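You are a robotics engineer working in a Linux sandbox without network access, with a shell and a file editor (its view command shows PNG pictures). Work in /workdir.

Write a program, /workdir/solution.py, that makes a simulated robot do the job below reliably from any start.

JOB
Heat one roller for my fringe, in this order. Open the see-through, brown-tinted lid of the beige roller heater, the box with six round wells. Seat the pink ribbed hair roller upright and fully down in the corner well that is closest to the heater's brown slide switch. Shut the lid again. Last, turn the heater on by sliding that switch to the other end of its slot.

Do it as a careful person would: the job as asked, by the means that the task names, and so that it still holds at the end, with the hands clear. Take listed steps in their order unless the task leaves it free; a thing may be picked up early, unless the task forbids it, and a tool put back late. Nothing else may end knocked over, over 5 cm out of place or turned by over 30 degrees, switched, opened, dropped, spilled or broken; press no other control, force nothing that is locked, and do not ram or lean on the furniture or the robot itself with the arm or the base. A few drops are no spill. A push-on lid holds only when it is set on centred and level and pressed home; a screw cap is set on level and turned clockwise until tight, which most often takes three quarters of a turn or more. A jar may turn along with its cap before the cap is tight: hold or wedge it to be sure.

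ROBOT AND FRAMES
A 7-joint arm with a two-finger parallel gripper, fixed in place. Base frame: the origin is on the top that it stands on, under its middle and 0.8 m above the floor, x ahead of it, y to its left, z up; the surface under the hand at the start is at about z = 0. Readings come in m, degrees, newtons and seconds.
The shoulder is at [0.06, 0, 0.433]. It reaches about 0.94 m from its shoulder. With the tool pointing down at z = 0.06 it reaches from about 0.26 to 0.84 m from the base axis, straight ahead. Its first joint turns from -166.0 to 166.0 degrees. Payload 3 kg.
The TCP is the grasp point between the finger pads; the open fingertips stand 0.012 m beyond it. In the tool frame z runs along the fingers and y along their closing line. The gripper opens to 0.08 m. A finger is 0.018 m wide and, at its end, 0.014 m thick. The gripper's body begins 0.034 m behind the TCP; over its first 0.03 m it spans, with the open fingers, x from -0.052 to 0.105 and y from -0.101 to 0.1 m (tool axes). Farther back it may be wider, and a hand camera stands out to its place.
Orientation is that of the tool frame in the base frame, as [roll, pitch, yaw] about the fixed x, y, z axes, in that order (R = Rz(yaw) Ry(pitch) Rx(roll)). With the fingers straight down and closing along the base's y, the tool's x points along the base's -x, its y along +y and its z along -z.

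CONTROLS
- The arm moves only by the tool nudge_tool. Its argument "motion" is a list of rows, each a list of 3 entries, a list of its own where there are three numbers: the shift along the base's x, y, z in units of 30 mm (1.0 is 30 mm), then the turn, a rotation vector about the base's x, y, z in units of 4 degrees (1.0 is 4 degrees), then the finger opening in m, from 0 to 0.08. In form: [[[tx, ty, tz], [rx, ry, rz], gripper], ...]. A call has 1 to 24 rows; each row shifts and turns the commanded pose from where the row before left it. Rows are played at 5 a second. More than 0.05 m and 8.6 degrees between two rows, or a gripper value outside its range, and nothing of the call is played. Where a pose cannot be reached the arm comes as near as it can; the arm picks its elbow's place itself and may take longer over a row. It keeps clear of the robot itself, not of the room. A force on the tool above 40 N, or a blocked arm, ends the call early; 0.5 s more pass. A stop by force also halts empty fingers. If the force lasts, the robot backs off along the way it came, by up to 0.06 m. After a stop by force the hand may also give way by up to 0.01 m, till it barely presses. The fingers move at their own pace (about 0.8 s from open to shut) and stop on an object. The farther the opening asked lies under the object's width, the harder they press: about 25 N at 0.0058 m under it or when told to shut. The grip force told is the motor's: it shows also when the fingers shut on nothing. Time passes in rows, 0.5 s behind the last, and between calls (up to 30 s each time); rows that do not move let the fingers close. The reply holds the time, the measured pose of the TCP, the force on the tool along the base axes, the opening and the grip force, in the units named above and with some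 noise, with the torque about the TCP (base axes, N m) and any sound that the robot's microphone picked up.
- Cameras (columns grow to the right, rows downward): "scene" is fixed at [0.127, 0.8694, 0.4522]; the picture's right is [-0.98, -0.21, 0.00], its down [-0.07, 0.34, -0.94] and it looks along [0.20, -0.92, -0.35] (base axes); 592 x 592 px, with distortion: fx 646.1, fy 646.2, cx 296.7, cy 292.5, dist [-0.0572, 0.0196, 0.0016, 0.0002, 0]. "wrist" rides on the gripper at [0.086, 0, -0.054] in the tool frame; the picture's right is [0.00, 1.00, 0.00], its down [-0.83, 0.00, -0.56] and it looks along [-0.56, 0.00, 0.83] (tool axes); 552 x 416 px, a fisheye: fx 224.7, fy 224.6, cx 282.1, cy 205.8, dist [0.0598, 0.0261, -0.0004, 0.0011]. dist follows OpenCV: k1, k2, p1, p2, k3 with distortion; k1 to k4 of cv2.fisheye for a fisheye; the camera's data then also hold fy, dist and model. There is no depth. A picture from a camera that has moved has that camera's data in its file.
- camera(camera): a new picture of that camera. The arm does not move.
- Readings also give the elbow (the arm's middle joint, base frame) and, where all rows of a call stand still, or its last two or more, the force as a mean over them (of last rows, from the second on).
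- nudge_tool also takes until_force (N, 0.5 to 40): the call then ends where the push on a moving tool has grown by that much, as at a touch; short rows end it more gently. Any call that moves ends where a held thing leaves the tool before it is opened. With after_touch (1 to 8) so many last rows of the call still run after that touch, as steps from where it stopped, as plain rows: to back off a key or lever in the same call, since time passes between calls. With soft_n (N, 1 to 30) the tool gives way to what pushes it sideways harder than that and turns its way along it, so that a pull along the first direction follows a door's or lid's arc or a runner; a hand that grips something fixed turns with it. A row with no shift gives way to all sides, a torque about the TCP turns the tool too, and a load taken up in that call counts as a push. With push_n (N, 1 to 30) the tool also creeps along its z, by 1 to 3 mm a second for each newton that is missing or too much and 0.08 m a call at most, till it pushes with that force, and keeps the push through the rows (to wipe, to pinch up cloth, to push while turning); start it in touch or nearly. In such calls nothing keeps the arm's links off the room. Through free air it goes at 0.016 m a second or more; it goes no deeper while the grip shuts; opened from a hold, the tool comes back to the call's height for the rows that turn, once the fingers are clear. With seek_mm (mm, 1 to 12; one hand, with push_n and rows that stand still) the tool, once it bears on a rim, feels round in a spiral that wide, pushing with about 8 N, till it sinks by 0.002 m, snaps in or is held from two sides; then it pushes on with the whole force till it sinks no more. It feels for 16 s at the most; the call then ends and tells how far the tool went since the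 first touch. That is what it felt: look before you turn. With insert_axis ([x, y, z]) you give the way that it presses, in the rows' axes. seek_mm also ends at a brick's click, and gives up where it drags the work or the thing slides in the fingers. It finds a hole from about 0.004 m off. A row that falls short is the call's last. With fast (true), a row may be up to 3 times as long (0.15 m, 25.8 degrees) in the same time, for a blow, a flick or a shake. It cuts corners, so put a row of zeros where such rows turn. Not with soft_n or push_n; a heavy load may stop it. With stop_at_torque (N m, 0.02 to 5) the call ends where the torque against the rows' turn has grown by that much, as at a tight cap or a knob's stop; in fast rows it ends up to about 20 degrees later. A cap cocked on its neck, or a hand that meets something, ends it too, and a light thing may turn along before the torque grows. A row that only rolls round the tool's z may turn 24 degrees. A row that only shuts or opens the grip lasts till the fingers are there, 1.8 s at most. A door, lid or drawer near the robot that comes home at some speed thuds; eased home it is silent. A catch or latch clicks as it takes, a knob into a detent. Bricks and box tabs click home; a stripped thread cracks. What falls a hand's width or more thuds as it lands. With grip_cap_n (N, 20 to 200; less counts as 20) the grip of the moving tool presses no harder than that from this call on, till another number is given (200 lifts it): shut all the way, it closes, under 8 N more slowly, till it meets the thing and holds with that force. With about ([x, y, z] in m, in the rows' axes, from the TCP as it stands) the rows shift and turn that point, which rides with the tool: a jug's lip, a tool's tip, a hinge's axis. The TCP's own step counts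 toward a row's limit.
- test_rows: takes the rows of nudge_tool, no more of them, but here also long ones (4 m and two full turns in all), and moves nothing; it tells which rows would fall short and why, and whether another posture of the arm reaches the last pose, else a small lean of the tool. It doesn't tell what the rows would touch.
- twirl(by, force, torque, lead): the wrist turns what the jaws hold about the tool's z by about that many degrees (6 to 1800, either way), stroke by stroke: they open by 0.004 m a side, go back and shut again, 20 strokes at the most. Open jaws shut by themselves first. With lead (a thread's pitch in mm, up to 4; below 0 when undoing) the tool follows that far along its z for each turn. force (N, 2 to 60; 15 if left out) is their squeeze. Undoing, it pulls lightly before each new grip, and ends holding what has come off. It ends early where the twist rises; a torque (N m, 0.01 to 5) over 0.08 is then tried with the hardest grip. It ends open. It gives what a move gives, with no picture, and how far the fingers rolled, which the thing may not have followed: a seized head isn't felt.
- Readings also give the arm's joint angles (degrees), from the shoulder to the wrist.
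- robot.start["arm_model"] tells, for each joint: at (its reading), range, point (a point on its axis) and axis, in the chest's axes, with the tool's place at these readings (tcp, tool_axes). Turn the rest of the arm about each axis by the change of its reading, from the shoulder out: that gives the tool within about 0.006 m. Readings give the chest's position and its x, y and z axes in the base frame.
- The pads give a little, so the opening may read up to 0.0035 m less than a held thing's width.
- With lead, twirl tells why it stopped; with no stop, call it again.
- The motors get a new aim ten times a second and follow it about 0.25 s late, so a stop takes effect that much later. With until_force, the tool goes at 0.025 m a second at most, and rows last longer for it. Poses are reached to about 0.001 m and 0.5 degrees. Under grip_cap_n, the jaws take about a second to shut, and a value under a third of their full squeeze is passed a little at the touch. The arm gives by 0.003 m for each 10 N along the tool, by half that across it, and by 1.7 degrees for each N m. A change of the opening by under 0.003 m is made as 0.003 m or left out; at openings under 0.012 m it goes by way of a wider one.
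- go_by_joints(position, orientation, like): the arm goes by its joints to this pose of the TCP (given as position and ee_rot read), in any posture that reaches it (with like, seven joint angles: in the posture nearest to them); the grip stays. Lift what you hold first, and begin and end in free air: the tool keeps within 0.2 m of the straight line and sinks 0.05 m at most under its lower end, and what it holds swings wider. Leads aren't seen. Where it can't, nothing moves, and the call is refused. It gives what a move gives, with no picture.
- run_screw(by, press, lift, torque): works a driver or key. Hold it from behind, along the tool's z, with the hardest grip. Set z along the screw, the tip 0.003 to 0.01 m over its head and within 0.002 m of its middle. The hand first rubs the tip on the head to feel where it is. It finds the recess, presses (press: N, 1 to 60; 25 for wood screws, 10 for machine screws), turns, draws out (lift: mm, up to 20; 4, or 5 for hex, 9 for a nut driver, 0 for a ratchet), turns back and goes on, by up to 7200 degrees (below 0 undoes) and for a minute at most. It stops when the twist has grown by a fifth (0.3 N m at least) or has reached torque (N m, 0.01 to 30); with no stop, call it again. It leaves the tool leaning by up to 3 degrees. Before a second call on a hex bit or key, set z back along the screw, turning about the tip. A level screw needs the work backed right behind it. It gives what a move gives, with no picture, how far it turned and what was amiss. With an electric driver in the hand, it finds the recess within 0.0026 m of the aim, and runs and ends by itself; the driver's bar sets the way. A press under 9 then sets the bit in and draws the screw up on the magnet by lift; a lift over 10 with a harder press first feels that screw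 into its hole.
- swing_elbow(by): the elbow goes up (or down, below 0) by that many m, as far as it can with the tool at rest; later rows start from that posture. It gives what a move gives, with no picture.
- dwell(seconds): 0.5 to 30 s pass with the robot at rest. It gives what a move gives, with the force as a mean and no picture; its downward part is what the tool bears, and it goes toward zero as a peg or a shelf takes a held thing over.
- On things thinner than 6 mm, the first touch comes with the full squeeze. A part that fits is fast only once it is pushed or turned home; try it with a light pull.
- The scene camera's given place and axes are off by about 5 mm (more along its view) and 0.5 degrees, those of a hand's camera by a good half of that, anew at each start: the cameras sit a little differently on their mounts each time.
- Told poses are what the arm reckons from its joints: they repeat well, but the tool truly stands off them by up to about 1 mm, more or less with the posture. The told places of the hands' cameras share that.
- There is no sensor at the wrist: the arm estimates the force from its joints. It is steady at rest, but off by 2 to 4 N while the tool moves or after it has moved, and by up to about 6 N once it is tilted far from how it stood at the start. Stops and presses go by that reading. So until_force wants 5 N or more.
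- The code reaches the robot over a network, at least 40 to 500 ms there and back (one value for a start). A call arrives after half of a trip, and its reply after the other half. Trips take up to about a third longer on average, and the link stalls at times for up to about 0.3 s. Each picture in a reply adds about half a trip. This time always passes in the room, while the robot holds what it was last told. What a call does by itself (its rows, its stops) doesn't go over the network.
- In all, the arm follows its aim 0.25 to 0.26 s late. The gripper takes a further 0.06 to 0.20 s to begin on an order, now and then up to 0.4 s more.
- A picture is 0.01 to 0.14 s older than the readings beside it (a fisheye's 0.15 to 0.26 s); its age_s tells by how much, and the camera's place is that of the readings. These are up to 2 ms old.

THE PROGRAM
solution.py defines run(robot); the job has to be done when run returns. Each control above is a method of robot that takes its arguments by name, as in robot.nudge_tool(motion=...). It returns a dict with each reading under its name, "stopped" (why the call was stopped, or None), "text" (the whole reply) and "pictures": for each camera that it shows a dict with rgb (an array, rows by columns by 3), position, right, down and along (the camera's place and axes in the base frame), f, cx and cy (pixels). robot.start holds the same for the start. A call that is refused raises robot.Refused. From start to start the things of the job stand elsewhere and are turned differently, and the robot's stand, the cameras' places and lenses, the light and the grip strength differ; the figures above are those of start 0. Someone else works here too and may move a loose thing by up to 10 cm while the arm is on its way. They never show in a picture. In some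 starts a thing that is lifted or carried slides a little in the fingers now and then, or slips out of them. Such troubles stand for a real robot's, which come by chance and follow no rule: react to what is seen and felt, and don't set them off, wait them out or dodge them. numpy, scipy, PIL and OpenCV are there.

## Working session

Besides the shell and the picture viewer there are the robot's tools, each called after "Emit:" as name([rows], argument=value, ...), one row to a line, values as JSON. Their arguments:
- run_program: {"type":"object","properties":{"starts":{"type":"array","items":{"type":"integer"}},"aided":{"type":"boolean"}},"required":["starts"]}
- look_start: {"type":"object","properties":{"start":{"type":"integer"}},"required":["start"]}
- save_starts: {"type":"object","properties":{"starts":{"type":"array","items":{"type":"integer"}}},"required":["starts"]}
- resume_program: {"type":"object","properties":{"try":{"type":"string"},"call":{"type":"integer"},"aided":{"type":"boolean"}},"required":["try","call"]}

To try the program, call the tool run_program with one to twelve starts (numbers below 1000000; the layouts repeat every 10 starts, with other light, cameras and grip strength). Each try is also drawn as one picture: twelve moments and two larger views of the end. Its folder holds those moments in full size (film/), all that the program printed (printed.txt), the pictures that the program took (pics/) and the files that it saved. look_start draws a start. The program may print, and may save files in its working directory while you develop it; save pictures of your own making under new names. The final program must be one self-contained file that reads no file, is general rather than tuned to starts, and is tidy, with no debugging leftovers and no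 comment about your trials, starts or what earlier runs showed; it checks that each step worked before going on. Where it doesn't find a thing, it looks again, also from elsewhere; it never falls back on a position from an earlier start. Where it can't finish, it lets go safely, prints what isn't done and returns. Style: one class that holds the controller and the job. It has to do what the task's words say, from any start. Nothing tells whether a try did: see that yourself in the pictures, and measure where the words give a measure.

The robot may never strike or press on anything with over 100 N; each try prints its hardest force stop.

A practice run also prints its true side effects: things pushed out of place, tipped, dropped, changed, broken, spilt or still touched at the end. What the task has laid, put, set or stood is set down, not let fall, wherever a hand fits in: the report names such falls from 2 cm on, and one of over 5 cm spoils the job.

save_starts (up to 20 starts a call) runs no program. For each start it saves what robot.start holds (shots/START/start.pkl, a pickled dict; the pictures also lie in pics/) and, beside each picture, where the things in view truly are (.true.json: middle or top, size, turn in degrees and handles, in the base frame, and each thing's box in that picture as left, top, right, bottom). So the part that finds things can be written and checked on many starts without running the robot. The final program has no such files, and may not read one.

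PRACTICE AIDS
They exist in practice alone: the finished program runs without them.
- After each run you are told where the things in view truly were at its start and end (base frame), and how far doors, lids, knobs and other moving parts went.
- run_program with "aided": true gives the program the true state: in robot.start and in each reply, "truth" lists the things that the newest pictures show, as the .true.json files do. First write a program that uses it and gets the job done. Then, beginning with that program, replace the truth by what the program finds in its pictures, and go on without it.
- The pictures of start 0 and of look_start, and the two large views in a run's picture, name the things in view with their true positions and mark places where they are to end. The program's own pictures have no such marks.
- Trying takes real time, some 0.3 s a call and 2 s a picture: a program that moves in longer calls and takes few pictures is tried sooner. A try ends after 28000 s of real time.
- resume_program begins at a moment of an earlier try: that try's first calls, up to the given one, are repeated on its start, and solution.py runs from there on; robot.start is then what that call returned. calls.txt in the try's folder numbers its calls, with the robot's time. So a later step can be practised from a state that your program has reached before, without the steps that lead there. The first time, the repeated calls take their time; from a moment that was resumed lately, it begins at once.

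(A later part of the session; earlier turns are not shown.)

```bash
cd /workdir && wc -l job.py && sed -n 1,420p job.py
```

```text
1402 job.py
"""Heat one hair roller: open the heater's lid, seat the roller, shut the lid, switch on.

Poses are 4 x 4 matrices in the base frame. The heater's frame has its origin on the table under
the middle of the body, x to the right as seen from the front, y to the hinge and z up.
Things are found by their colour first and then measured by fitting their outlines to the edges
in the pictures of the wrist camera, whose mount is calibrated on the finger pads.
"""
from types import SimpleNamespace

import cv2
import numpy as np
from scipy.ndimage import gaussian_filter1d
from scipy.optimize import least_squares
from scipy.spatial.transform import Rotation

X, Y, Z = np.eye(3)

# The heater's shape, in its own frame (m).
BODY = ((-0.105, -0.0875, 0.0), (0.105, 0.0875, 0.056))
LEDGE_Z, LEDGE_BACK = 0.0537, -0.049
PLATE = (0.0436, 0.0816, -0.0756, -0.0597)
LAMPS = ((-0.0706, -0.0679, 0.0544), (-0.0506, -0.0679, 0.0544))
LAMP_RADIUS = 0.0037
KNOB = ((0.048, -0.0733, 0.05), (0.0595, -0.0621, 0.0652))
KNOB_TRAVEL = 0.018
WELLS = np.array([(x, y, 0.0531) for x in (-0.0616, 0, 0.0616) for y in (-0.0127, 0.047)])
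WELL_RADII = (0.019, 0.0224)
WELL_FLOOR = 0.03
HINGE = np.array([0, 0.0905, 0.0575])
LID = ((-0.1025, -0.0445, 0.0555), (0.1025, 0.0855, 0.1095))
TAB = ((-0.02, -0.043, 0.109), (0.02, -0.035, 0.126))
TAB_HOLD = np.array([0, -0.0405, 0.123])

# The lid's angle when it is open, and the angles at which the hand feels for strain on the way (degrees).
LID_OPEN, LID_STAGES = 100, (6, 18, 30, 41, 52, 63, 74, 85, 93)

# The roller's shape (m).
ROLLER_RADIUS, BARREL_RADIUS, FOOT_RADIUS = 0.0162, 0.0147, 0.0158
ROLLER_HALF, CAP_LENGTH, FOOT_LENGTH = 0.0338, 0.0075, 0.003
UPRIGHT_HOLD, LEANING_HOLD = 0.011, 0.0162

# The finger pads, in the tool frame (m).
PAD_SIDE, PAD_THICK, PAD_BACK, PAD_TIP = 0.0094, 0.0096, -0.003, 0.0116
PAD_PIVOT = np.array([0.006, 0, 0.004])
WIDE = 0.08

# Heights of the TCP (m): to search from, and to pass over all that stands on the table.
SEARCH_HEIGHT, CRUISE = 0.33, 0.275

# The places in the heater's frame from over which the table before and beside it is searched, in turn.
SEARCH_PLACES = ((-0.1, -0.18), (0.05, -0.02), (0.08, -0.28), (-0.24, -0.3), (-0.22, -0.04), (-0.1, -0.42))

# The robot does not let its elbow be sent farther back than this x (m).
ELBOW_BACK = -0.04

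# How loosely a free roller's pose is guessed: x, y, z (m) and two tilts (radians).
LOOSE = (0.003, 0.003, 0.003, 0.1, 0.1)

# The share of the roller's outline that has to meet edges in the pictures.
GOOD_FIT = 0.58

# The grid of the height map, in the heater's frame.
MAP_CELL, MAP_CORNER, MAP_CELLS = 0.006, np.array([-0.51, -0.6]), 150


def unit(v):
    v = np.asarray(v, float)
    return v / np.maximum(np.linalg.norm(v, axis=-1, keepdims=True), 1e-12)


def frame(shift=(0, 0, 0), turn=(0, 0, 0)):
    """The pose with this shift and this rotation vector (radians)."""
    pose = np.eye(4)
    pose[:3, :3] = cv2.Rodrigues(np.array(turn, float))[0]
    pose[:3, 3] = shift
    return pose


def with_axes(position, axes):
    """The pose at this position that has these x, y and z axes."""
    return frame(position, Rotation.from_matrix(np.transpose(axes)).as_rotvec())


def turned(axis, degrees, about=(0, 0, 0)):
    return frame(about, np.radians(degrees) * axis) @ frame(-np.asarray(about, float))


def inverse(pose):
    return np.linalg.inv(pose)


def place(pose, points):
    return np.asarray(points, float) @ pose[:3, :3].T + pose[:3, 3]


def difference(start, end):
    """The shift and the rotation vector, in base axes, that lead from one pose to the other."""
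    return end[:3, 3] - start[:3, 3], Rotation.from_matrix(end[:3, :3] @ start[:3, :3].T).as_rotvec()


def between(start, poses, step, turn=7.0):
    """The straight ways through the poses, cut into steps of at most step (m) and turn (degrees)."""
    way = []
    for end in poses:
        shift, spin = difference(start, end)
        count = int(np.ceil(max(np.linalg.norm(shift) / step, np.degrees(np.linalg.norm(spin)) / turn, 1)))
        for share in np.arange(1, count + 1) / count:
            pose = frame(turn=spin * share) @ start
            pose[:3, 3] = start[:3, 3] + shift * share
            way.append(pose)
        start = end
    return way


def raised(pose, height):
    """The pose lifted to this height if it is lower; near its base the folded arm cannot lift it as high."""
    return frame(max(0.0, min(height, np.linalg.norm(pose[:2, 3]) - 0.13) - pose[2, 3]) * Z) @ pose


def along(centre, axis):
    """A pose at this centre whose z is this axis."""
    axis = unit(axis) * (1 if axis[2] >= 0 else -1)
    return frame(centre, unit(np.cross(Z, axis)) * np.arccos(min(axis[2], 1.0)))


def slant(axis):
    """The angle of an axis to the vertical, in degrees."""
    return np.degrees(np.arccos(min(abs(axis[2]), 1.0)))


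def grid(*ranges):
    return np.stack(np.meshgrid(*ranges, indexing="ij"), -1).reshape(-1, len(ranges))


# An edge is an array of samples: each has a point, the tangent there and the outward direction.

def line_edge(start, end, count, outward):
    points = np.linspace(start, end, count)
    return np.stack(np.broadcast_arrays(points, unit(np.subtract(end, start)), outward), 1)


def ring_edge(centre, radius, count, sense=1):
    angles = np.linspace(0, 2 * np.pi, count, endpoint=False)[:, None]
    spokes = np.cos(angles) * X + np.sin(angles) * Y
    return np.stack([centre + radius * spokes, np.cross(Z, spokes), sense * spokes], 1)


def outline(core, face_a, face_b, rounding, eye):
    """The samples of a rounded edge between two faces that lie on the outline seen from the eye."""
    sight = eye - core[:, 0]
    outward = unit(np.cross(core[:, 1], sight))
    outward *= np.sign((outward * (face_a + face_b)).sum(1))[:, None]
    seen = (face_a * sight).sum(1) * (face_b * sight).sum(1) < 0
    return np.stack([core[:, 0] + rounding * outward, core[:, 1], outward], 1)[seen]


def box_outline(box, rounding, count, eye):
    middle, half = np.mean(box, 0), np.subtract(box[1], box[0]) / 2 - rounding
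    edges = []
    for run, first, second in ((X, Y, Z), (Y, Z, X), (Z, X, Y)):
        for a, b in grid((-1, 1), (-1, 1)):
            corner = middle + half * (a * first + b * second)
            core = line_edge(corner - 0.85 * half * run, corner + 0.85 * half * run, count, first)
            edges.append(outline(core, a * first, b * second, rounding, eye))
    return np.concatenate(edges)


def roller_outline(eye):
    """The outline of the roller, whose z points to its cap."""
    edges = []
    for end, radius, rounding in ((1, ROLLER_RADIUS, 0.0014), (-1, FOOT_RADIUS, 0.0003)):
        core = ring_edge(end * (ROLLER_HALF - rounding) * Z, radius - rounding, 40)
        edges.append(outline(core, core[:, 2], end * Z, rounding, eye))
    distance = max(np.hypot(*eye[:2]), 0.02)
    low, high = FOOT_LENGTH - ROLLER_HALF, ROLLER_HALF - CAP_LENGTH
    hidden_low, hidden_high = (0.001 + 0.007 * abs(eye[2] - z) / distance for z in (low, high))
    for radius, start, end, count in ((BARREL_RADIUS, low + hidden_low, high - hidden_high, 8),
                                      (ROLLER_RADIUS, high + 0.001, ROLLER_HALF - 0.003, 3)):
        for side in (-1, 1):
            angle = np.arctan2(eye[1], eye[0]) + side * np.arccos(radius / distance)
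            spoke = np.cos(angle) * X + np.sin(angle) * Y
            if start < end:
                edges.append(line_edge(radius * spoke + start * Z, radius * spoke + end * Z, count, spoke))
    return np.concatenate(edges)


def knob_outline(eye):
    """The sides of the knob's top, where they are seen against the bright ledge."""
    (left, front, _), (right, back, top) = KNOB
    edges = np.concatenate([line_edge((x, front + 0.001, top - 0.001), (x, back - 0.001, top - 0.001), 8, outward)
                            for x, outward in ((left, -X), (right, X))])
    behind = edges[:, 0, 1] + (edges[:, 0, 1] - eye[1]) * (top - LEDGE_Z) / (eye[2] - top)
    return edges[(behind > PLATE[3] + 0.0005) & (behind < LEDGE_BACK)]


def lid_outline(eye):
    return np.concatenate([box_outline(LID, 0.003, 12, eye), box_outline(TAB, 0.003, 10, eye)])


def ledge_edges(_eye):
    """The rims of the switch plate and of the lamps; the outward side is the brighter one."""
    left, right, front, back = PLATE
    z = LEDGE_Z
    return np.concatenate([
        line_edge((left + 0.002, front, z), (right - 0.002, front, z), 10, -Y),
        line_edge((left + 0.002, back, z), (right - 0.002, back, z), 6, Y),
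        line_edge((left, front + 0.002, z), (left, back - 0.002, z), 4, -X),
        line_edge((right, front + 0.002, z), (right, back - 0.002, z), 4, X),
        *(ring_edge(lamp, LAMP_RADIUS, 8) for lamp in LAMPS)])


def well_edges(_eye):
    """Both sides of the wells' bright rims."""
    return np.concatenate([ring_edge(well, radius, 16, sense)
                           for well in WELLS for radius, sense in zip(WELL_RADII, (1, -1))])


def pad_edges(opening):
    """The rims of the black finger pads, in the tool frame."""
    edges = []
    for side in (-1, 1):
        inner, outer, joint = (side * (opening / 2 + d) for d in (0.0025, 0.0065, PAD_THICK))
        edges += [line_edge((PAD_SIDE, joint, -0.001), (PAD_SIDE, joint, 0.009), 7, side * Y),
                  line_edge((PAD_SIDE, inner, PAD_TIP), (PAD_SIDE, outer, PAD_TIP), 4, Z),
                  line_edge((-PAD_SIDE, inner, PAD_BACK), (-PAD_SIDE, outer, PAD_BACK), 3, -X)]
    return np.concatenate(edges)


def hand_underside(opening):
    """Points on the side of the hand that faces the work, in the tool frame."""
    def block(xs, ys, z):
        return grid(np.arange(xs[0], xs[1] + 0.001, 0.01), np.arange(ys[0], ys[1] + 0.001, 0.01), [z])

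    fingers = [grid((-0.01, 0, 0.01), side * (opening / 2 + np.array(widths)), [z]) for side in (-1, 1)
               for widths, z in (((0.002, 0.008, 0.014), PAD_TIP), ((0.022, 0.03), -0.016))]
    body = [block((-0.025, 0.025), (-0.105, 0.105), -0.036), block((-0.052, -0.032), (-0.03, 0.03), -0.042)]
    camera = [block((0.035, 0.065), (-0.01, 0.01), -0.06), block((0.075, 0.105), (-0.015, 0.015), -0.034)]
    wrist = [ring_edge(z * Z, 0.055, 24)[:, 0] for z in (-0.12, -0.16, -0.2)]
    return np.concatenate(fingers + body + camera + wrist)


def project(view, points):
    """The pixels of points that are given in the camera's frame."""
    x, y, z = np.moveaxis(points, -1, 0)
    k = view.dist
    if view.fisheye:
        radius = np.hypot(x, y) + 1e-12
        angle = np.minimum(np.arctan2(radius, z), 1.6)
        square = angle * angle
        gain = angle * (1 + square * (k[0] + square * (k[1] + square * (k[2] + square * k[3])))) / radius
        u, v = x * gain, y * gain
    else:
        a, b = (np.clip(c / np.maximum(z, 1e-6), -1.2, 1.2) for c in (x, y))
        square = a * a + b * b
        gain = 1 + square * (k[0] + square * (k[1] + square * k[4]))
        u = a * gain + 2 * k[2] * a * b + k[3] * (square + 2 * a * a)
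        v = b * gain + 2 * k[3] * a * b + k[2] * (square + 2 * b * b)
    return np.stack([u, v], -1) * view.focal + view.centre


def sample(image, pixels):
    """The image's values at these pixels; zero outside of it."""
    flat = pixels.reshape(-1, 2).astype(np.float32)
    padded = np.concatenate([flat, np.zeros((1024 - len(flat) % 1024, 2), np.float32)]).reshape(-1, 1024, 2)
    values = cv2.remap(image, padded, None, cv2.INTER_LINEAR).reshape(-1, *image.shape[2:])
    return values[:len(flat)].reshape(*pixels.shape[:-1], *image.shape[2:])


def edge_pixels(view, pose, edges):
    """The pixels of an edge whose frame has this pose in the camera's, and its outward normals."""
    at, ahead, outside = (project(view, place(pose, edges[:, 0] + 1e-4 * step))
                          for step in (0, edges[:, 1], edges[:, 2]))
    normals = unit((ahead - at)[:, ::-1] * (1, -1))
    return at, normals * np.sign(((outside - at) * normals).sum(1))[:, None]


def find_steps(image, pixels, normals, reach):
    """How far along each normal the image rises most steeply, and how steep it is there."""
    offsets = np.arange(-reach - 2, reach + 2.01, 0.5)
    lines = pixels[:, None] + normals[:, None] * offsets[:, None]
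    sideways = (normals[:, ::-1] * (1, -1))[:, None]
    profile = np.mean([sample(image, lines + s * sideways) for s in (-1, 0, 1)], 0)
    slope = 2 * gaussian_filter1d(profile, 1.4, axis=1, order=1)
    if slope.ndim == 3:
        shade = slope.mean(2)
        slope = np.sqrt(shade ** 2 + 6 * ((slope - shade[..., None]) ** 2).sum(2))
    peak = np.argmax(slope[:, 4:-4], 1) + 4
    before, top, after = (slope[np.arange(len(peak)), peak + d] for d in (-1, 0, 1))
    real = (top >= before) & (top >= after)
    finer = 0.25 * (before - after) / np.minimum(before - 2 * top + after, -1e-9)
    return offsets[peak] + finer * real, top * real


class RollerHeaterJob:
    """The robot's controller and the job that it does."""

    def __init__(self, robot):
        self.robot = robot
        self.state = robot.start
        self.opening = WIDE
        arm, chest = robot.start["arm_model"], np.array(robot.start["chest position"])
        self.joint_zero = np.array(arm["at"], float)
        self.joint_range = np.array(arm["range"], float)
        self.joint_points = np.array(arm["point"]) + chest
        self.joint_axes = unit(arm["axis"])
        self.twists = [np.pad(np.cross(axis, [X, Y, Z, -point]).T, ((0, 1), (0, 0)))
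                       for axis, point in zip(self.joint_axes, self.joint_points)]
        self.tool_zero = with_axes(np.add(arm["tcp"], chest), arm["tool_axes"])
        self.camera_in_tool = inverse(self.tool) @ self.told_pose(robot.start["pictures"]["wrist"])
        self.mount = np.eye(4)
        self.heater = None
        self.lid_angle = 0.0
        self.table_views = []
        self.heights = None
        self.span = 2 * ROLLER_RADIUS
        self.taken_at = None
        self.failed_grips = []
        self.knob_goal = None

    # ------------------------------------------------------------------ the arm

    @property
    def tool(self):
        turn = Rotation.from_euler("xyz", self.state["ee_rot"], degrees=True)
        return frame(self.state["position"], turn.as_rotvec())

    @property
    def joints(self):
        return np.array(self.state["joint angles"], float)

    @property
    def width(self):
        return self.state["gripper_width"]

    @property
    def force(self):
        return np.array(self.state["force"])

    def rows(self, start, way):
        """The rows of motion that make the steps from start along the way."""
        steps = (difference(before, pose) for before, pose in zip([start] + way, way))
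        return [[(shift / 0.03).tolist(), (np.degrees(spin) / 4).tolist(), self.opening] for shift, spin in steps]

    def play(self, start, way, **options):
        """Make the steps from start along the way; False if the robot stopped early."""
        rows = self.rows(start, way)
        for first in range(0, len(rows), 24):
            self.state = self.robot.nudge_tool(motion=rows[first:first + 24], **options)
            if self.state["stopped"]:
                return False
        return True

    def route(self, poses, step, turn=7.0):
        """The steps from here through the poses; a wide turn goes the way round that the wrist allows."""
        start, stops = self.tool, []
        for end in poses:
            swing = 0 if self.heater is None else self.yaw_of(end) - self.yaw_of(start)
            if abs(swing) > 120:
                stops.append(frame(difference(start, end)[0] / 2) @ turned(Z, swing / 2, start[:3, 3]) @ start)
            stops.append(end)
            start = end
        return between(self.tool, stops, step, turn)

    def move(self, *poses, step=0.03, **options):
        """Move through the poses, unless that would strain the arm; False if the robot stopped early."""
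        way = self.route(poses, step)
        if self.margin(way) < min(0, self.margin([self.tool])) - 12:
            raise RuntimeError("the arm has no room for a move")
        return self.play(self.tool, way, **options)

    def can_follow(self, *poses):
        """Whether the robot itself expects to get through the poses from its present posture."""
        rows = self.rows(self.tool, self.route(poses, 0.15, 45))
        return "would fall short" not in self.robot.test_rows(motion=rows[:24])

    def glide(self, *poses, step=0.03):
        """Move in free air, with the elbow swung first if the joints would run out of room."""
        if self.margin(self.route(poses, step)) < 3:
            self.limber(*poses)
        return self.move(*poses, step=step)

    def travel(self, *poses, step=0.03):
        """Move through free air and make sure that the hand arrives."""
        for _ in range(2):
            if not self.glide(*poses, step=step):
                raise RuntimeError(f"the arm was stopped on its way ({self.state['stopped']})")
            shift, spin = difference(self.tool, poses[-1])
            if np.linalg.norm(shift) < 0.004 and np.linalg.norm(spin) < 0.03:
                return
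            poses = poses[-1:]
        raise RuntimeError("the arm does not reach a pose that it needs")

    def rise(self, height):
        """Go straight up, unless the TCP is that high already."""
        top = raised(self.tool, height)
        if top[2, 3] > self.tool[2, 3] + 0.005:
            self.travel(top)

    def trim(self, pose):
        """Take out what is left of the error at the end of a move."""
        for _ in range(2):
            if np.linalg.norm(difference(self.tool, pose)[0]) > 0.0005:
                self.move(pose)

    def set_jaws(self, opening, squeeze=25):
        self.opening = opening
        self.play(self.tool, [self.tool] * 2, grip_cap_n=squeeze)

    def kinematics(self, joints):
        """The tool's pose, its Jacobian and the elbow's place in a posture, or in each of several."""
        link, points, axes = np.tile(np.eye(4), (*joints.shape[:-1], 1, 1)), [], []
        for index, angle in enumerate(np.radians(joints - self.joint_zero).T[..., None, None]):
            twist = self.twists[index]
            points.append(link[..., :3, :3] @ self.joint_points[index] + link[..., :3, 3])
            axes.append(link[..., :3, :3] @ self.joint_axes[index])
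            link = link @ (np.eye(4) + np.sin(angle) * twist + (1 - np.cos(angle)) * (twist @ twist))
        pose = link @ self.tool_zero
        columns = np.concatenate([np.cross(axes, pose[..., :3, 3] - points), axes], -1)
        return pose, np.moveaxis(columns, 0, -1), points[3]
```

```bash
cd /workdir && sed -n 420,900p job.py
```

```text
    def joints_for(self, pose, joints):
        """The joint angles at a near pose, found as the robot finds them: by the least motion."""
        for _ in range(2):
            reached, jacobian, _ = self.kinematics(joints)
            spin = np.cross(reached[..., :3, :3], pose[:3, :3], axis=-2).sum(-1) / 2
            error = np.concatenate([pose[:3, 3] - reached[..., :3, 3], spin], -1)
            joints = joints + np.degrees(np.linalg.pinv(jacobian, 1e-3) @ error[..., None])[..., 0]
        return joints

    def foresee(self, joints, way):
        """The room that the arm keeps along the way from a posture, and the posture at the way's end.

        Room is counted in degrees to the joints' limits. Little of it is left, too, near a singular
        posture, and where the elbow comes low or close to the wall.
        """
        least = 25.0
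        for pose in way:
            before, joints = joints, self.joints_for(pose, joints)
            _, jacobian, elbow = self.kinematics(joints)
            room = np.minimum(joints - self.joint_range[:, 0], self.joint_range[:, 1] - joints)
            room[..., 3] *= 2
            least = np.minimum(least, np.minimum(room, 45 - np.abs(joints - before)).min(-1))
            least = np.minimum(least, 150 * np.linalg.svd(jacobian, compute_uv=False)[..., -1])
            if self.heater is not None:
                elbow = place(inverse(self.heater), elbow)
                least = np.minimum(least, 200 * np.minimum(HINGE[1] - elbow[..., 1], elbow[..., 2] - 0.45))
        return least, joints

    def margin(self, way):
        return self.foresee(self.joints, way)[0]

    def ease(self, joints, way):
        """The worth of a posture for the way: room counts most, and then an elbow that ends up rather than aside."""
        room, last = self.foresee(joints, way)
        return np.minimum(3 * room, room + 20) - np.maximum(np.abs(last[..., 2]) - 30, 0) / 4

    def swing(self, sense):
        """The postures that the elbow passes as it swings one way while the tool stands still."""
        joints, postures = self.joints, []
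        pose, jacobian, elbow = self.kinematics(joints)
        heading = np.linalg.svd(jacobian)[2][-1] * sense
        for _ in range(50):
            free = np.linalg.svd(jacobian)[2][-1]
            heading = free * np.sign(free @ heading)
            joints, limit = self.joints_for(pose, joints + 8 * heading), min(ELBOW_BACK, elbow[0])
            _, jacobian, elbow = self.kinematics(joints)
            if np.any(joints < self.joint_range[:, 0]) or np.any(joints > self.joint_range[:, 1]) or elbow[0] < limit:
                break
            if elbow[0] > ELBOW_BACK:
                postures.append(joints)
        return postures

    def limber(self, *poses, least=-np.inf):
        """In free air: swing the elbow to where the arm follows the coming poses with most ease.

        Where no swing gives the least room that is asked for, the arm stays and the answer is False.
        """
        way = self.route(poses, 0.02, 6)
        best, chain = self.ease(self.joints, way) + 6, []
        for postures in map(self.swing, (1, -1) if best < 45 else ()):
            if postures:
                worth = self.ease(np.array(postures), way) - 0.1 * np.arange(len(postures))
                if worth.max() > best:
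                    best, chain = worth.max(), postures[:np.argmax(worth) + 1]
        if self.foresee(chain[-1] if chain else self.joints, way)[0] < least:
            return False
        pose = self.tool
        angles = Rotation.from_matrix(pose[:3, :3]).as_euler("xyz", degrees=True)
        for posture, following in zip(chain, chain[1:] + [None]):
            if following is not None:
                midway = self.kinematics((self.joints + following) / 2)[0]
                if np.linalg.norm(difference(pose, midway)[0]) < 0.008:
                    continue
            try:
                self.state = self.robot.go_by_joints(position=pose[:3, 3].tolist(), orientation=angles.tolist(),
                                                     like=posture.tolist())
            except self.robot.Refused:
                break
        return self.margin(way) >= least - 3

    def hand_at(self, point, tilt=0.0, yaw=0.0, own=(0, 0, 0)):
        """The tool's pose that has this point of its own on a point of the heater's frame.

        The fingers point down and close along the heater's x, with the camera in front;
        tilt leans the hand to the front and yaw turns it about the vertical.
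        """
        down = turned(unit(X - Y), 180)
        return self.heater @ frame(point) @ turned(Z, yaw) @ turned(X, tilt) @ down @ inverse(frame(own))

    @property
    def easy_yaw(self):
        """The hand's yaw that has the camera toward the robot's base, about midway in the wrist's range."""
        base = inverse(self.heater)[:3, 3]
        return np.degrees(np.arctan2(base[0], -base[1]))

    def yaw_of(self, hand):
        """The hand's yaw in the heater's frame, in the range that the wrist covers."""
        across = self.heater[:3, :3].T @ hand[:3, 1]
        lowest = self.easy_yaw - 160
        return (np.degrees(np.arctan2(-across[1], -across[0])) - lowest) % 360 + lowest

    def upright(self, hand):
        """The hand at the same place and yaw, but with its fingers straight down."""
        return self.hand_at(self.in_heater(hand), yaw=self.yaw_of(hand))

    def twist_of(self, hand):
        """What speaks against the hand's yaw: next to nothing until the wrist nears the end of its range."""
        return 0.3 * ((self.yaw_of(hand) - self.easy_yaw - 40) / 180) ** 4

    # ------------------------------------------------------------------ the cameras

    @staticmethod
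    def told_pose(picture):
        return with_axes(picture["position"], [picture["right"], picture["down"], picture["along"]])

    def view_of(self, picture):
        """A picture with its camera, its channels and the mask of where it shows the room."""
        rgb = picture["rgb"].astype(np.float32)
        view = SimpleNamespace(
            told=self.told_pose(picture), fisheye=picture["model"] == "fisheye", dist=np.array(picture["dist"]),
            focal=np.array([picture["f"], picture["fy"]]), centre=np.array([picture["cx"], picture["cy"]]),
            opening=self.width, clear=np.ones(rgb.shape[:2], np.float32))
        view.clear[:3] = view.clear[-3:] = view.clear[:, :3] = view.clear[:, -3:] = 0
        if view.fisheye:
            self.mask_hand(view)
        room = view.clear > 0
        view.colour = rgb / np.median(rgb[room], 0).clip(8).astype(np.float32)
        view.grey = view.colour @ np.float32([0.2, 0.5, 0.3])
        red, green, blue = np.moveaxis(np.log(cv2.GaussianBlur(view.colour, (0, 0), 0.8) + 0.08), 2, 0)
        view.shade, view.warm, view.pink = (red + green + blue) / 3, red - blue, red + blue - 2 * green
        view.pink -= np.median(view.pink[room])
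        view.not_pink = -view.pink
        return view

    def mask_hand(self, view):
        rows, columns = np.indices(view.clear.shape)
        view.clear[np.hypot(columns - view.centre[0], rows - view.centre[1]) > 1.19 * view.focal[0]] = 0
        to_camera = inverse(self.camera_in_tool @ self.mount)
        body = project(view, place(to_camera, np.linspace((0.021, -0.12, -0.032), (0.021, 0.12, -0.032), 20)))
        cv2.fillPoly(view.clear, [np.int32(np.vstack([body, [(2000, 2000), (-2000, 2000)]]))], 0)
        view.with_fingers = view.clear.copy()
        for side in (-1, 1):
            tip = grid((-0.011, 0.011), side * (view.opening / 2 + np.array([-0.001, 0.016])), (-0.005, 0.0135))
            root = grid((-0.013, 0.013), side * (view.opening / 2 + np.array([0.002, 0.029])), (-0.036, -0.017))
            for part in (tip, np.vstack([tip[::2], root])):
                self.mask_out(view, project(view, place(to_camera, part)))

    @staticmethod
    def mask_out(view, pixels):
        cv2.fillConvexPoly(view.clear, cv2.convexHull(np.int32(np.round(pixels))), 0)

    def look(self, camera="wrist"):
        """A new view, taken once the arm has come to rest."""
        self.state = self.robot.dwell(seconds=0.5)
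        return self.view_of(self.robot.camera(camera=camera)["pictures"][camera])

    def to_camera(self, view):
        """The transform from the base frame to the camera's."""
        return inverse(view.told @ self.mount if view.fisheye else view.told)

    def pixels(self, view, points):
        return project(view, place(self.to_camera(view), points))

    def fit(self, sightings, spread, reaches):
        """Fit parameters, expected at zero within their spread, so that edges meet the pictures'.

        sightings(parameters) lists (view, pose in the camera's frame, edges(eye), channel, mask).
        Returns the parameters and, for each sighting, how many of its samples found their edge
        and how many were in sight.
        """
        spread = np.asarray(spread, float)
        scaled = np.zeros(len(spread))
        for reach in reaches:
            targets = []
            for view, pose, shape, channel, masked in sightings(scaled * spread):
                edges = shape(inverse(pose)[:3, 3])
                pixels, normals = edge_pixels(view, pose, edges)
                seen = sample(view.clear, pixels) > (0.99 if masked else -1)
                offsets, steepness = find_steps(getattr(view, channel), pixels[seen], normals[seen], reach)
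                targets.append((edges[seen, 0], pixels[seen] + offsets[:, None] * normals[seen], normals[seen],
                                np.clip(steepness / 0.04 - 0.25, 0, 1)))

            def misses(values):
                return [((project(view, place(pose, points)) - found) * normals).sum(1)
                        for (view, pose, *_), (points, found, normals, _) in zip(sightings(values * spread), targets)]

            weights = np.concatenate([target[3] for target in targets]) / max(0.4, reach / 5)
            scaled = least_squares(lambda values: np.concatenate([np.concatenate(misses(values)) * weights, values]),
                                   scaled, loss="cauchy", max_nfev=8).x
        support = [(np.sum((np.abs(miss) < 1) & (target[3] > 0.2)), len(miss))
                   for miss, target in zip(misses(scaled), targets)]
        return scaled * spread, np.array(support)

    @staticmethod
    def contrast(view, pose, shape, channel, limit, masked=True):
        """How much the channel rises outward across a shape's edges, summed over them."""
        pixels, normals = edge_pixels(view, pose, shape(inverse(pose)[:3, 3]))
        image = getattr(view, channel)
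        rise = np.clip((sample(image, pixels + 2 * normals) - sample(image, pixels - 2 * normals)) / limit, -1, 1)
        return np.sum(rise * (sample(view.clear, pixels) > 0.99) if masked else rise)

    def calibrate_on_pads(self, views):
        """Find where the wrist camera sits, to a millimetre, from where it sees the finger pads."""
        def worth(shift):
            pose = inverse(self.camera_in_tool @ frame(shift))
            return sum(self.contrast(view, pose, lambda _: pad_edges(view.opening), "grey", 0.8, False)
                       for view in views)

        best = np.zeros(3)
        for reach, step in ((0.009, 0.0015), (0.001, 0.0005)):
            steps = np.arange(-reach, reach + step / 2, step)
            best = max(best + grid(steps, steps, steps), key=worth)
        self.mount = frame(best)

    # ------------------------------------------------------------------ finding the heater

    def spot_lid(self, views):
        """The places on the table, best first, that show the lid's tint and are about its size."""
        axis = np.arange(-0.9, 0.9, 0.01)
        cells = grid(axis, axis, [0.085])
        total, count = np.zeros((2, len(axis), len(axis)), np.float32)
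        for view in views:
            pixels = self.pixels(view, cells)
            pink, seen = sample(view.pink, pixels), sample(view.clear, pixels)
            total += (seen * np.clip(pink / 0.08 - 0.6, 0, 1) * (pink < 0.42)).reshape(total.shape)
            count += seen.reshape(total.shape)
        tint = total / np.maximum(count, 0.7 + 0.2 * len(views))
        worth = (cv2.GaussianBlur(tint, (0, 0), 4.5) - 0.7 * cv2.GaussianBlur(tint, (0, 0), 14)).ravel()
        distance = np.linalg.norm(cells[:, :2], axis=1)
        worth[(distance < 0.3) | (distance > 0.8) | (cells[:, 0] < -0.1)] = 0
        spots = []
        while len(spots) < 3 and worth.max() > 0.1:
            spots.append(cells[np.argmax(worth)] * (1, 1, 0))
            worth[np.linalg.norm(cells[:, :2] - spots[-1][:2], axis=1) < 0.15] = 0
        return spots

    def match_ledge(self, view, spot):
        """The heater's pose near this spot, from the pattern of plate and lamps on its bright ledge."""
        cell = 0.002
        xs, ys = np.arange(-0.098, 0.099, cell), np.arange(-0.082, -0.051, cell)
        x, y = np.meshgrid(xs, ys, indexing="ij")
        dark = (x > PLATE[0]) & (x < PLATE[1]) & (y > PLATE[2]) & (y < PLATE[3])
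        lamps = np.any([np.hypot(x - lamp[0], y - lamp[1]) < LAMP_RADIUS for lamp in LAMPS], 0)
        pattern = cv2.GaussianBlur(np.float32(~(dark | lamps)), (0, 0), 0.8)
        halves = (slice(0, len(xs) // 2), slice(len(xs) // 2, len(xs)))
        axis = np.arange(-0.24, 0.24, cell)
        cells = grid(axis, axis, [LEDGE_Z]).reshape(len(axis), len(axis), 3)
        best, pose = 0.55, None
        for yaw in range(0, 360, 3):
            plane = frame(spot) @ turned(Z, yaw)
            pixels = self.pixels(view, place(plane, cells))
            flat = cv2.GaussianBlur(sample(view.grey, pixels), (0, 0), 0.7)
            match = cv2.matchTemplate(flat, pattern, cv2.TM_CCOEFF_NORMED)
            match += sum(cv2.matchTemplate(flat, pattern[half], cv2.TM_CCOEFF_NORMED)[half.start:][:len(match)]
                         for half in halves)
            in_sight = cv2.matchTemplate(sample(view.clear, pixels), np.ones_like(pattern), cv2.TM_CCORR)
            match[in_sight < 0.7 * pattern.size] = 0
            i, j = np.unravel_index(np.argmax(match), match.shape)
            if match[i, j] / 3 > best:
                best, pose = match[i, j] / 3, plane @ frame((axis[i] - xs[0], axis[j] - ys[0], 0))
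        return pose

    def fit_heater(self, views, guess, calibrate=False):
        """Measure the heater's pose, and with calibrate the camera's mount too; True if it fits."""
        shapes = [ledge_edges, well_edges] if self.lid_angle > 60 else [ledge_edges]

        def poses(values):
            mount = self.mount @ frame(values[4:7], values[7:]) if calibrate else self.mount
            return guess @ frame(values[:3] - guess[2, 3] * Z, values[3] * Z), mount

        def sightings(values):
            heater, mount = poses(values)
            seen = [(view, inverse(view.told @ mount) @ heater, shape, "grey", True)
                    for view in views for shape in shapes]
            pads = [(view, inverse(self.camera_in_tool @ mount), lambda _, v=view: pad_edges(v.opening), "grey", False)
                    for view in views if calibrate]
            return seen + pads

        spread = [0.004, 0.004, 0.0005, 0.03] + [0.002, 0.002, 0.002, 0.005, 0.005, 0.005] * calibrate
        values, support = self.fit(sightings, spread, (5, 3, 2, 1.5))
        found, sought = support[:len(views) * len(shapes)].reshape(len(views), -1, 2).sum(1).T
        if found[-1] < 16 or np.any(found < 0.55 * sought):
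            return False
        self.heater, self.mount = poses(values)
        return True

    def places_to_search(self, views):
        """The spots that look like the lid in the views so far, then those that the scene camera faces."""
        camera = self.told_pose(self.robot.start["pictures"]["scene"])
        faced = camera[:3, 3] - camera[:3, 2] * (camera[2, 3] - 0.1) / camera[2, 2]
        others = [(faced - back * unit(camera[:3, 2] * (1, 1, 0))) * (1, 1, 0) for back in (0.1, 0.2)]
        tried = []
        for _ in range(6):
            fresh = [spot for spot in self.spot_lid(views) + others
                     if all(np.linalg.norm(spot - other) > 0.04 for other in tried)]
            if fresh:
                tried.append(fresh[0])
                yield fresh[0]

    def find_heater(self):
        """Look the table over for the heater, and calibrate the camera on it from several places."""
        self.heater, self.opening = None, WIDE
        self.rise(SEARCH_HEIGHT)
        views = [self.look("scene"), self.look()]
        self.calibrate_on_pads(views[1:])
        for spot in self.places_to_search(views):
            above = frame(spot + SEARCH_HEIGHT * Z) @ turned(Y, 180)
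            self.limber(above)
            self.move(above)
            views.append(self.look())
            self.calibrate_on_pads(views[1:][-2:])
            guess = self.match_ledge(views[-1], spot)
            if guess is not None and self.fit_heater(views[-1:], guess):
                self.survey(views[-1])
                return
        raise RuntimeError("the roller heater was not found")

    def survey(self, first):
        """Make sure of the heater from two more places, and refine the camera's mount on all three views."""
        views = [first]
        points = ((-0.02, -0.1, 0.3), (0, -0.03, 0.19))
        self.limber(*map(self.hand_at, points))
        for point in points:
            self.travel(self.hand_at(point))
            views.append(self.look())
            if not self.fit_heater(views[-1:], self.heater):
                raise RuntimeError("what looked like the roller heater was not seen again")
        self.fit_heater(views, self.heater, calibrate=True)

    def track_heater(self, view=None):
        """Measure the heater anew from here, or from above if it has moved; gives the view used."""
        for attempt in range(3):
            view = view or self.look()
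            if self.fit_heater([view], self.heater):
                return view
            guess = self.match_ledge(view, self.heater[:3, 3])
            if guess is not None and self.fit_heater([view], guess):
                return view
            view = None
            self.rise(CRUISE)
            self.travel(self.hand_at((0, -0.04 * (1 + attempt), CRUISE)))
        raise RuntimeError("the roller heater was lost from sight")

    def measure_lid(self, view):
        """The lid's angle in degrees, or None if the view does not show it."""
        def pose(angle):
            return self.to_camera(view) @ self.heater @ turned(X, -angle, HINGE)

        rough = max(np.arange(-1, 103, 0.5), key=lambda a: self.contrast(view, pose(a), lid_outline, "not_pink", 0.12))
        values, support = self.fit(lambda v: [(view, pose(rough + v[0]), lid_outline, "colour", True)], [1], (3, 2))
        return rough + values[0] if support[0, 0] >= 10 else None

    def measure_knob(self, view):
        """How far the switch's knob stands from the left end of its slot."""
        def pose(slide):
            return self.to_camera(view) @ self.heater @ frame(slide * X)

        rough = max(np.arange(-0.002, KNOB_TRAVEL + 0.003, 0.0005),
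                    key=lambda s: self.contrast(view, pose(s), knob_outline, "not_pink", 0.3))
        values, support = self.fit(lambda v: [(view, pose(rough + v[0]), knob_outline, "colour", True)],
                                   [0.001], (2, 1.5))
        return rough + values[0] if support[0, 0] >= 6 else None

    # ------------------------------------------------------------------ finding the roller

    def roller_likeness(self, view, centres, axes):
        """For each pose: how well pink fills the roller's outline and ends at it (1 at best)."""
        likeness = np.clip((view.pink - 0.2) / 0.15, 0, 1)
        sight = unit(centres - inverse(self.to_camera(view))[:3, 3])
        across = unit(np.cross(axes, sight) + 1e-6 * X)
        ahead = np.cross(sight, across)
        bulge = ROLLER_RADIUS * np.abs((axes * sight).sum(1, keepdims=True))

        def mean_of(points):
            pixels = self.pixels(view, np.array(points))
            seen = sample(view.clear, pixels)
            return (sample(likeness, pixels) * seen).sum(0) / np.maximum(seen.sum(0), 1), seen.mean(0)

        def sides(gap):
            return [centres + axes * t + across * s * (ROLLER_RADIUS + gap)
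                    for t in (-0.028, -0.014, 0, 0.014, 0.028) for s in (-1, 1)]

        def ends(gap):
            return [centres + e * (axes * ROLLER_HALF + ahead * (bulge * np.sqrt(1 - s * s) + gap))
                    + across * s * ROLLER_RADIUS for e in (-1, 1) for s in (-0.5, 0, 0.5)]

        inside, seen = mean_of(sides(-0.003) + sides(-0.012) + ends(-0.002) + ends(-0.005))
        outside = mean_of(sides(0.001) + sides(0.004))[0] + mean_of(ends(0.002) + ends(0.005))[0]
        return inside - outside / 2, seen > 0.7

    def fit_roller(self, views, guess, spread):
        """The roller's pose measured from a guess (spread: of x, y, z and two tilts), and how well it fits."""
        def shown(eye):
            edges = roller_outline(eye)
            points = place(inverse(self.heater) @ guess, edges[:, 0])
            return edges[np.any(np.abs(points[:, :2]) > BODY[1][:2], 1) | (points[:, 2] > LEDGE_Z + 0.003)]

        def refined(start, channel, reaches):
            def pose(values):
                return start @ frame(values[:3], (*values[3:], 0))

            def sightings(values):
                return [(view, self.to_camera(view) @ pose(values), shown, channel, True) for view in views]

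            values, support = self.fit(sightings, spread, reaches)
            found, sought = support.sum(0)
            return pose(values), found / max(sought, 25)

        by_colour = refined(guess, "not_pink", (6, 4))[0]
        return max((refined(start, "colour", reaches) for start in (guess, by_colour)
                    for reaches in ((2, 1.5), (7, 4, 2, 1.5))), key=lambda fitted: fitted[1])

    def cap_first(self, views, pose):
        """The pose of a roller that does not stand, with its z to the cap: the longer of its two collars."""
        longer = 0
        for view in views:
            in_camera = self.to_camera(view) @ pose
            across = unit(np.cross(Z, inverse(in_camera)[:3, 3]))
            edges = np.concatenate([line_edge(*(FOOT_RADIUS * side + z * end for z in (0.024, 0.029)), 6, side)
                                    for end in (Z, -Z) for side in (across, -across)])
            pixels, normals = edge_pixels(view, in_camera, edges)
            if sample(view.clear, pixels).min() > 0.99:
                longer += find_steps(view.colour, pixels, normals, 2.5)[0].clip(-1.5, 1.5) @ np.sign(edges[:, 0, 2])
        return pose @ turned(X, 180) if longer < 0 and slant(pose[:3, 2]) > 50 else pose

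    def locate_roller(self, views, near):
        """The pose of the roller, wherever it stands or lies about a place, from several views."""
        axis = np.arange(-0.35, 0.35, 0.005)
        centres = grid(near[0] + axis, near[1] + axis, np.arange(0.0165, 0.1, 0.0058))
        depths = []
        for view in views:
            points = place(self.to_camera(view), centres)
            core = cv2.distanceTransform(np.uint8((view.pink > 0.27) & (view.clear > 0)), cv2.DIST_L2, 3)
            depths.append(sample(core, project(view, points)) * np.linalg.norm(points, axis=1) / view.focal[0])
        votes = np.clip(np.array(depths) / ROLLER_RADIUS - 0.4, 0, 0.6).sum(0)
        rings = [np.cos(tilt) * Z + ring_edge(0, np.sin(tilt), count)[:, 0]
                 for tilt, count in zip(np.radians((22, 45, 68, 90)), (8, 12, 18, 24))]
        axes = np.concatenate([[Z], *rings[:-1], rings[-1][:12]])
        for _ in range(3):
            if votes.max() < 0.5:
                return None
            about = np.flatnonzero(np.linalg.norm(centres - centres[np.argmax(votes)], axis=1) < 0.045)
            best = about[np.argsort(-votes[about])[:250]]
            votes[about] = 0
            tried = np.repeat(centres[best], len(axes), 0), np.tile(axes, (len(best), 1))
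            likeness = np.array([np.prod(self.roller_likeness(view, *tried), 0) for view in views])
            best = np.argmax(np.clip(likeness - 0.3, 0, 1).sum(0))
            clear = [view for view, like in zip(views, likeness[:, best]) if like > 0.5]
            if len(clear) > 1:
                pose = self.fit_roller(clear, along(tried[0][best], tried[1][best]), LOOSE)[0]
                pose, share = self.fit_roller(clear, self.cap_first(clear, pose), LOOSE)
                if share > GOOD_FIT:
                    return pose
        return None

    def roller_in_hand(self, view, expected):
        """The held roller's pose in the tool frame, or None; it may have slid from where it is expected."""
        view = SimpleNamespace(**{**vars(view), "clear": view.with_fingers})
        tool = view.told @ inverse(self.camera_in_tool)
        angles = np.radians(np.arange(-90, 90, 4))[:, None]
        axes = np.sin(angles) * X + np.cos(angles) * Z
        centres = grid(np.arange(-0.04, 0.041, 0.002), [0], np.arange(-0.004, 0.045, 0.002))
        centres, axes = np.repeat(centres, len(axes), 0), np.tile(axes, (len(centres), 1))
        likeness = np.prod(self.roller_likeness(view, place(tool, centres), axes @ tool[:3, :3].T), 0)
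        best = np.argmax(likeness)
        if likeness[best] < 0.55:
            return None
        axis = axes[best] * np.sign(axes[best] @ expected[:3, 2] + 1e-6)
        found = frame(centres[best], np.arctan2(axis[0], axis[2]) * Y)
        kept = frame(expected[:3, 3] * (1, 0, 1), np.arctan2(expected[0, 2], expected[2, 2]) * Y)
        fits = [self.fit_roller([view], tool @ kept, (0.001, 0.0005, 0.001, 0.005, 0.015)),
                self.fit_roller([view], tool @ found, (0.003, 0.001, 0.003, 0.01, 0.06))]
        pose, share = fits[int(fits[1][1] > fits[0][1] + 0.04)]
        return inverse(tool) @ pose if share > GOOD_FIT else None

    def map_heights(self, roller):
        """How high things may stand, in the heater's frame: up to where some view sees bare table behind."""
        axis = np.arange(MAP_CELLS) * MAP_CELL
        cells = grid(MAP_CORNER[0] + axis, MAP_CORNER[1] + axis, [0])
        bare = []
```

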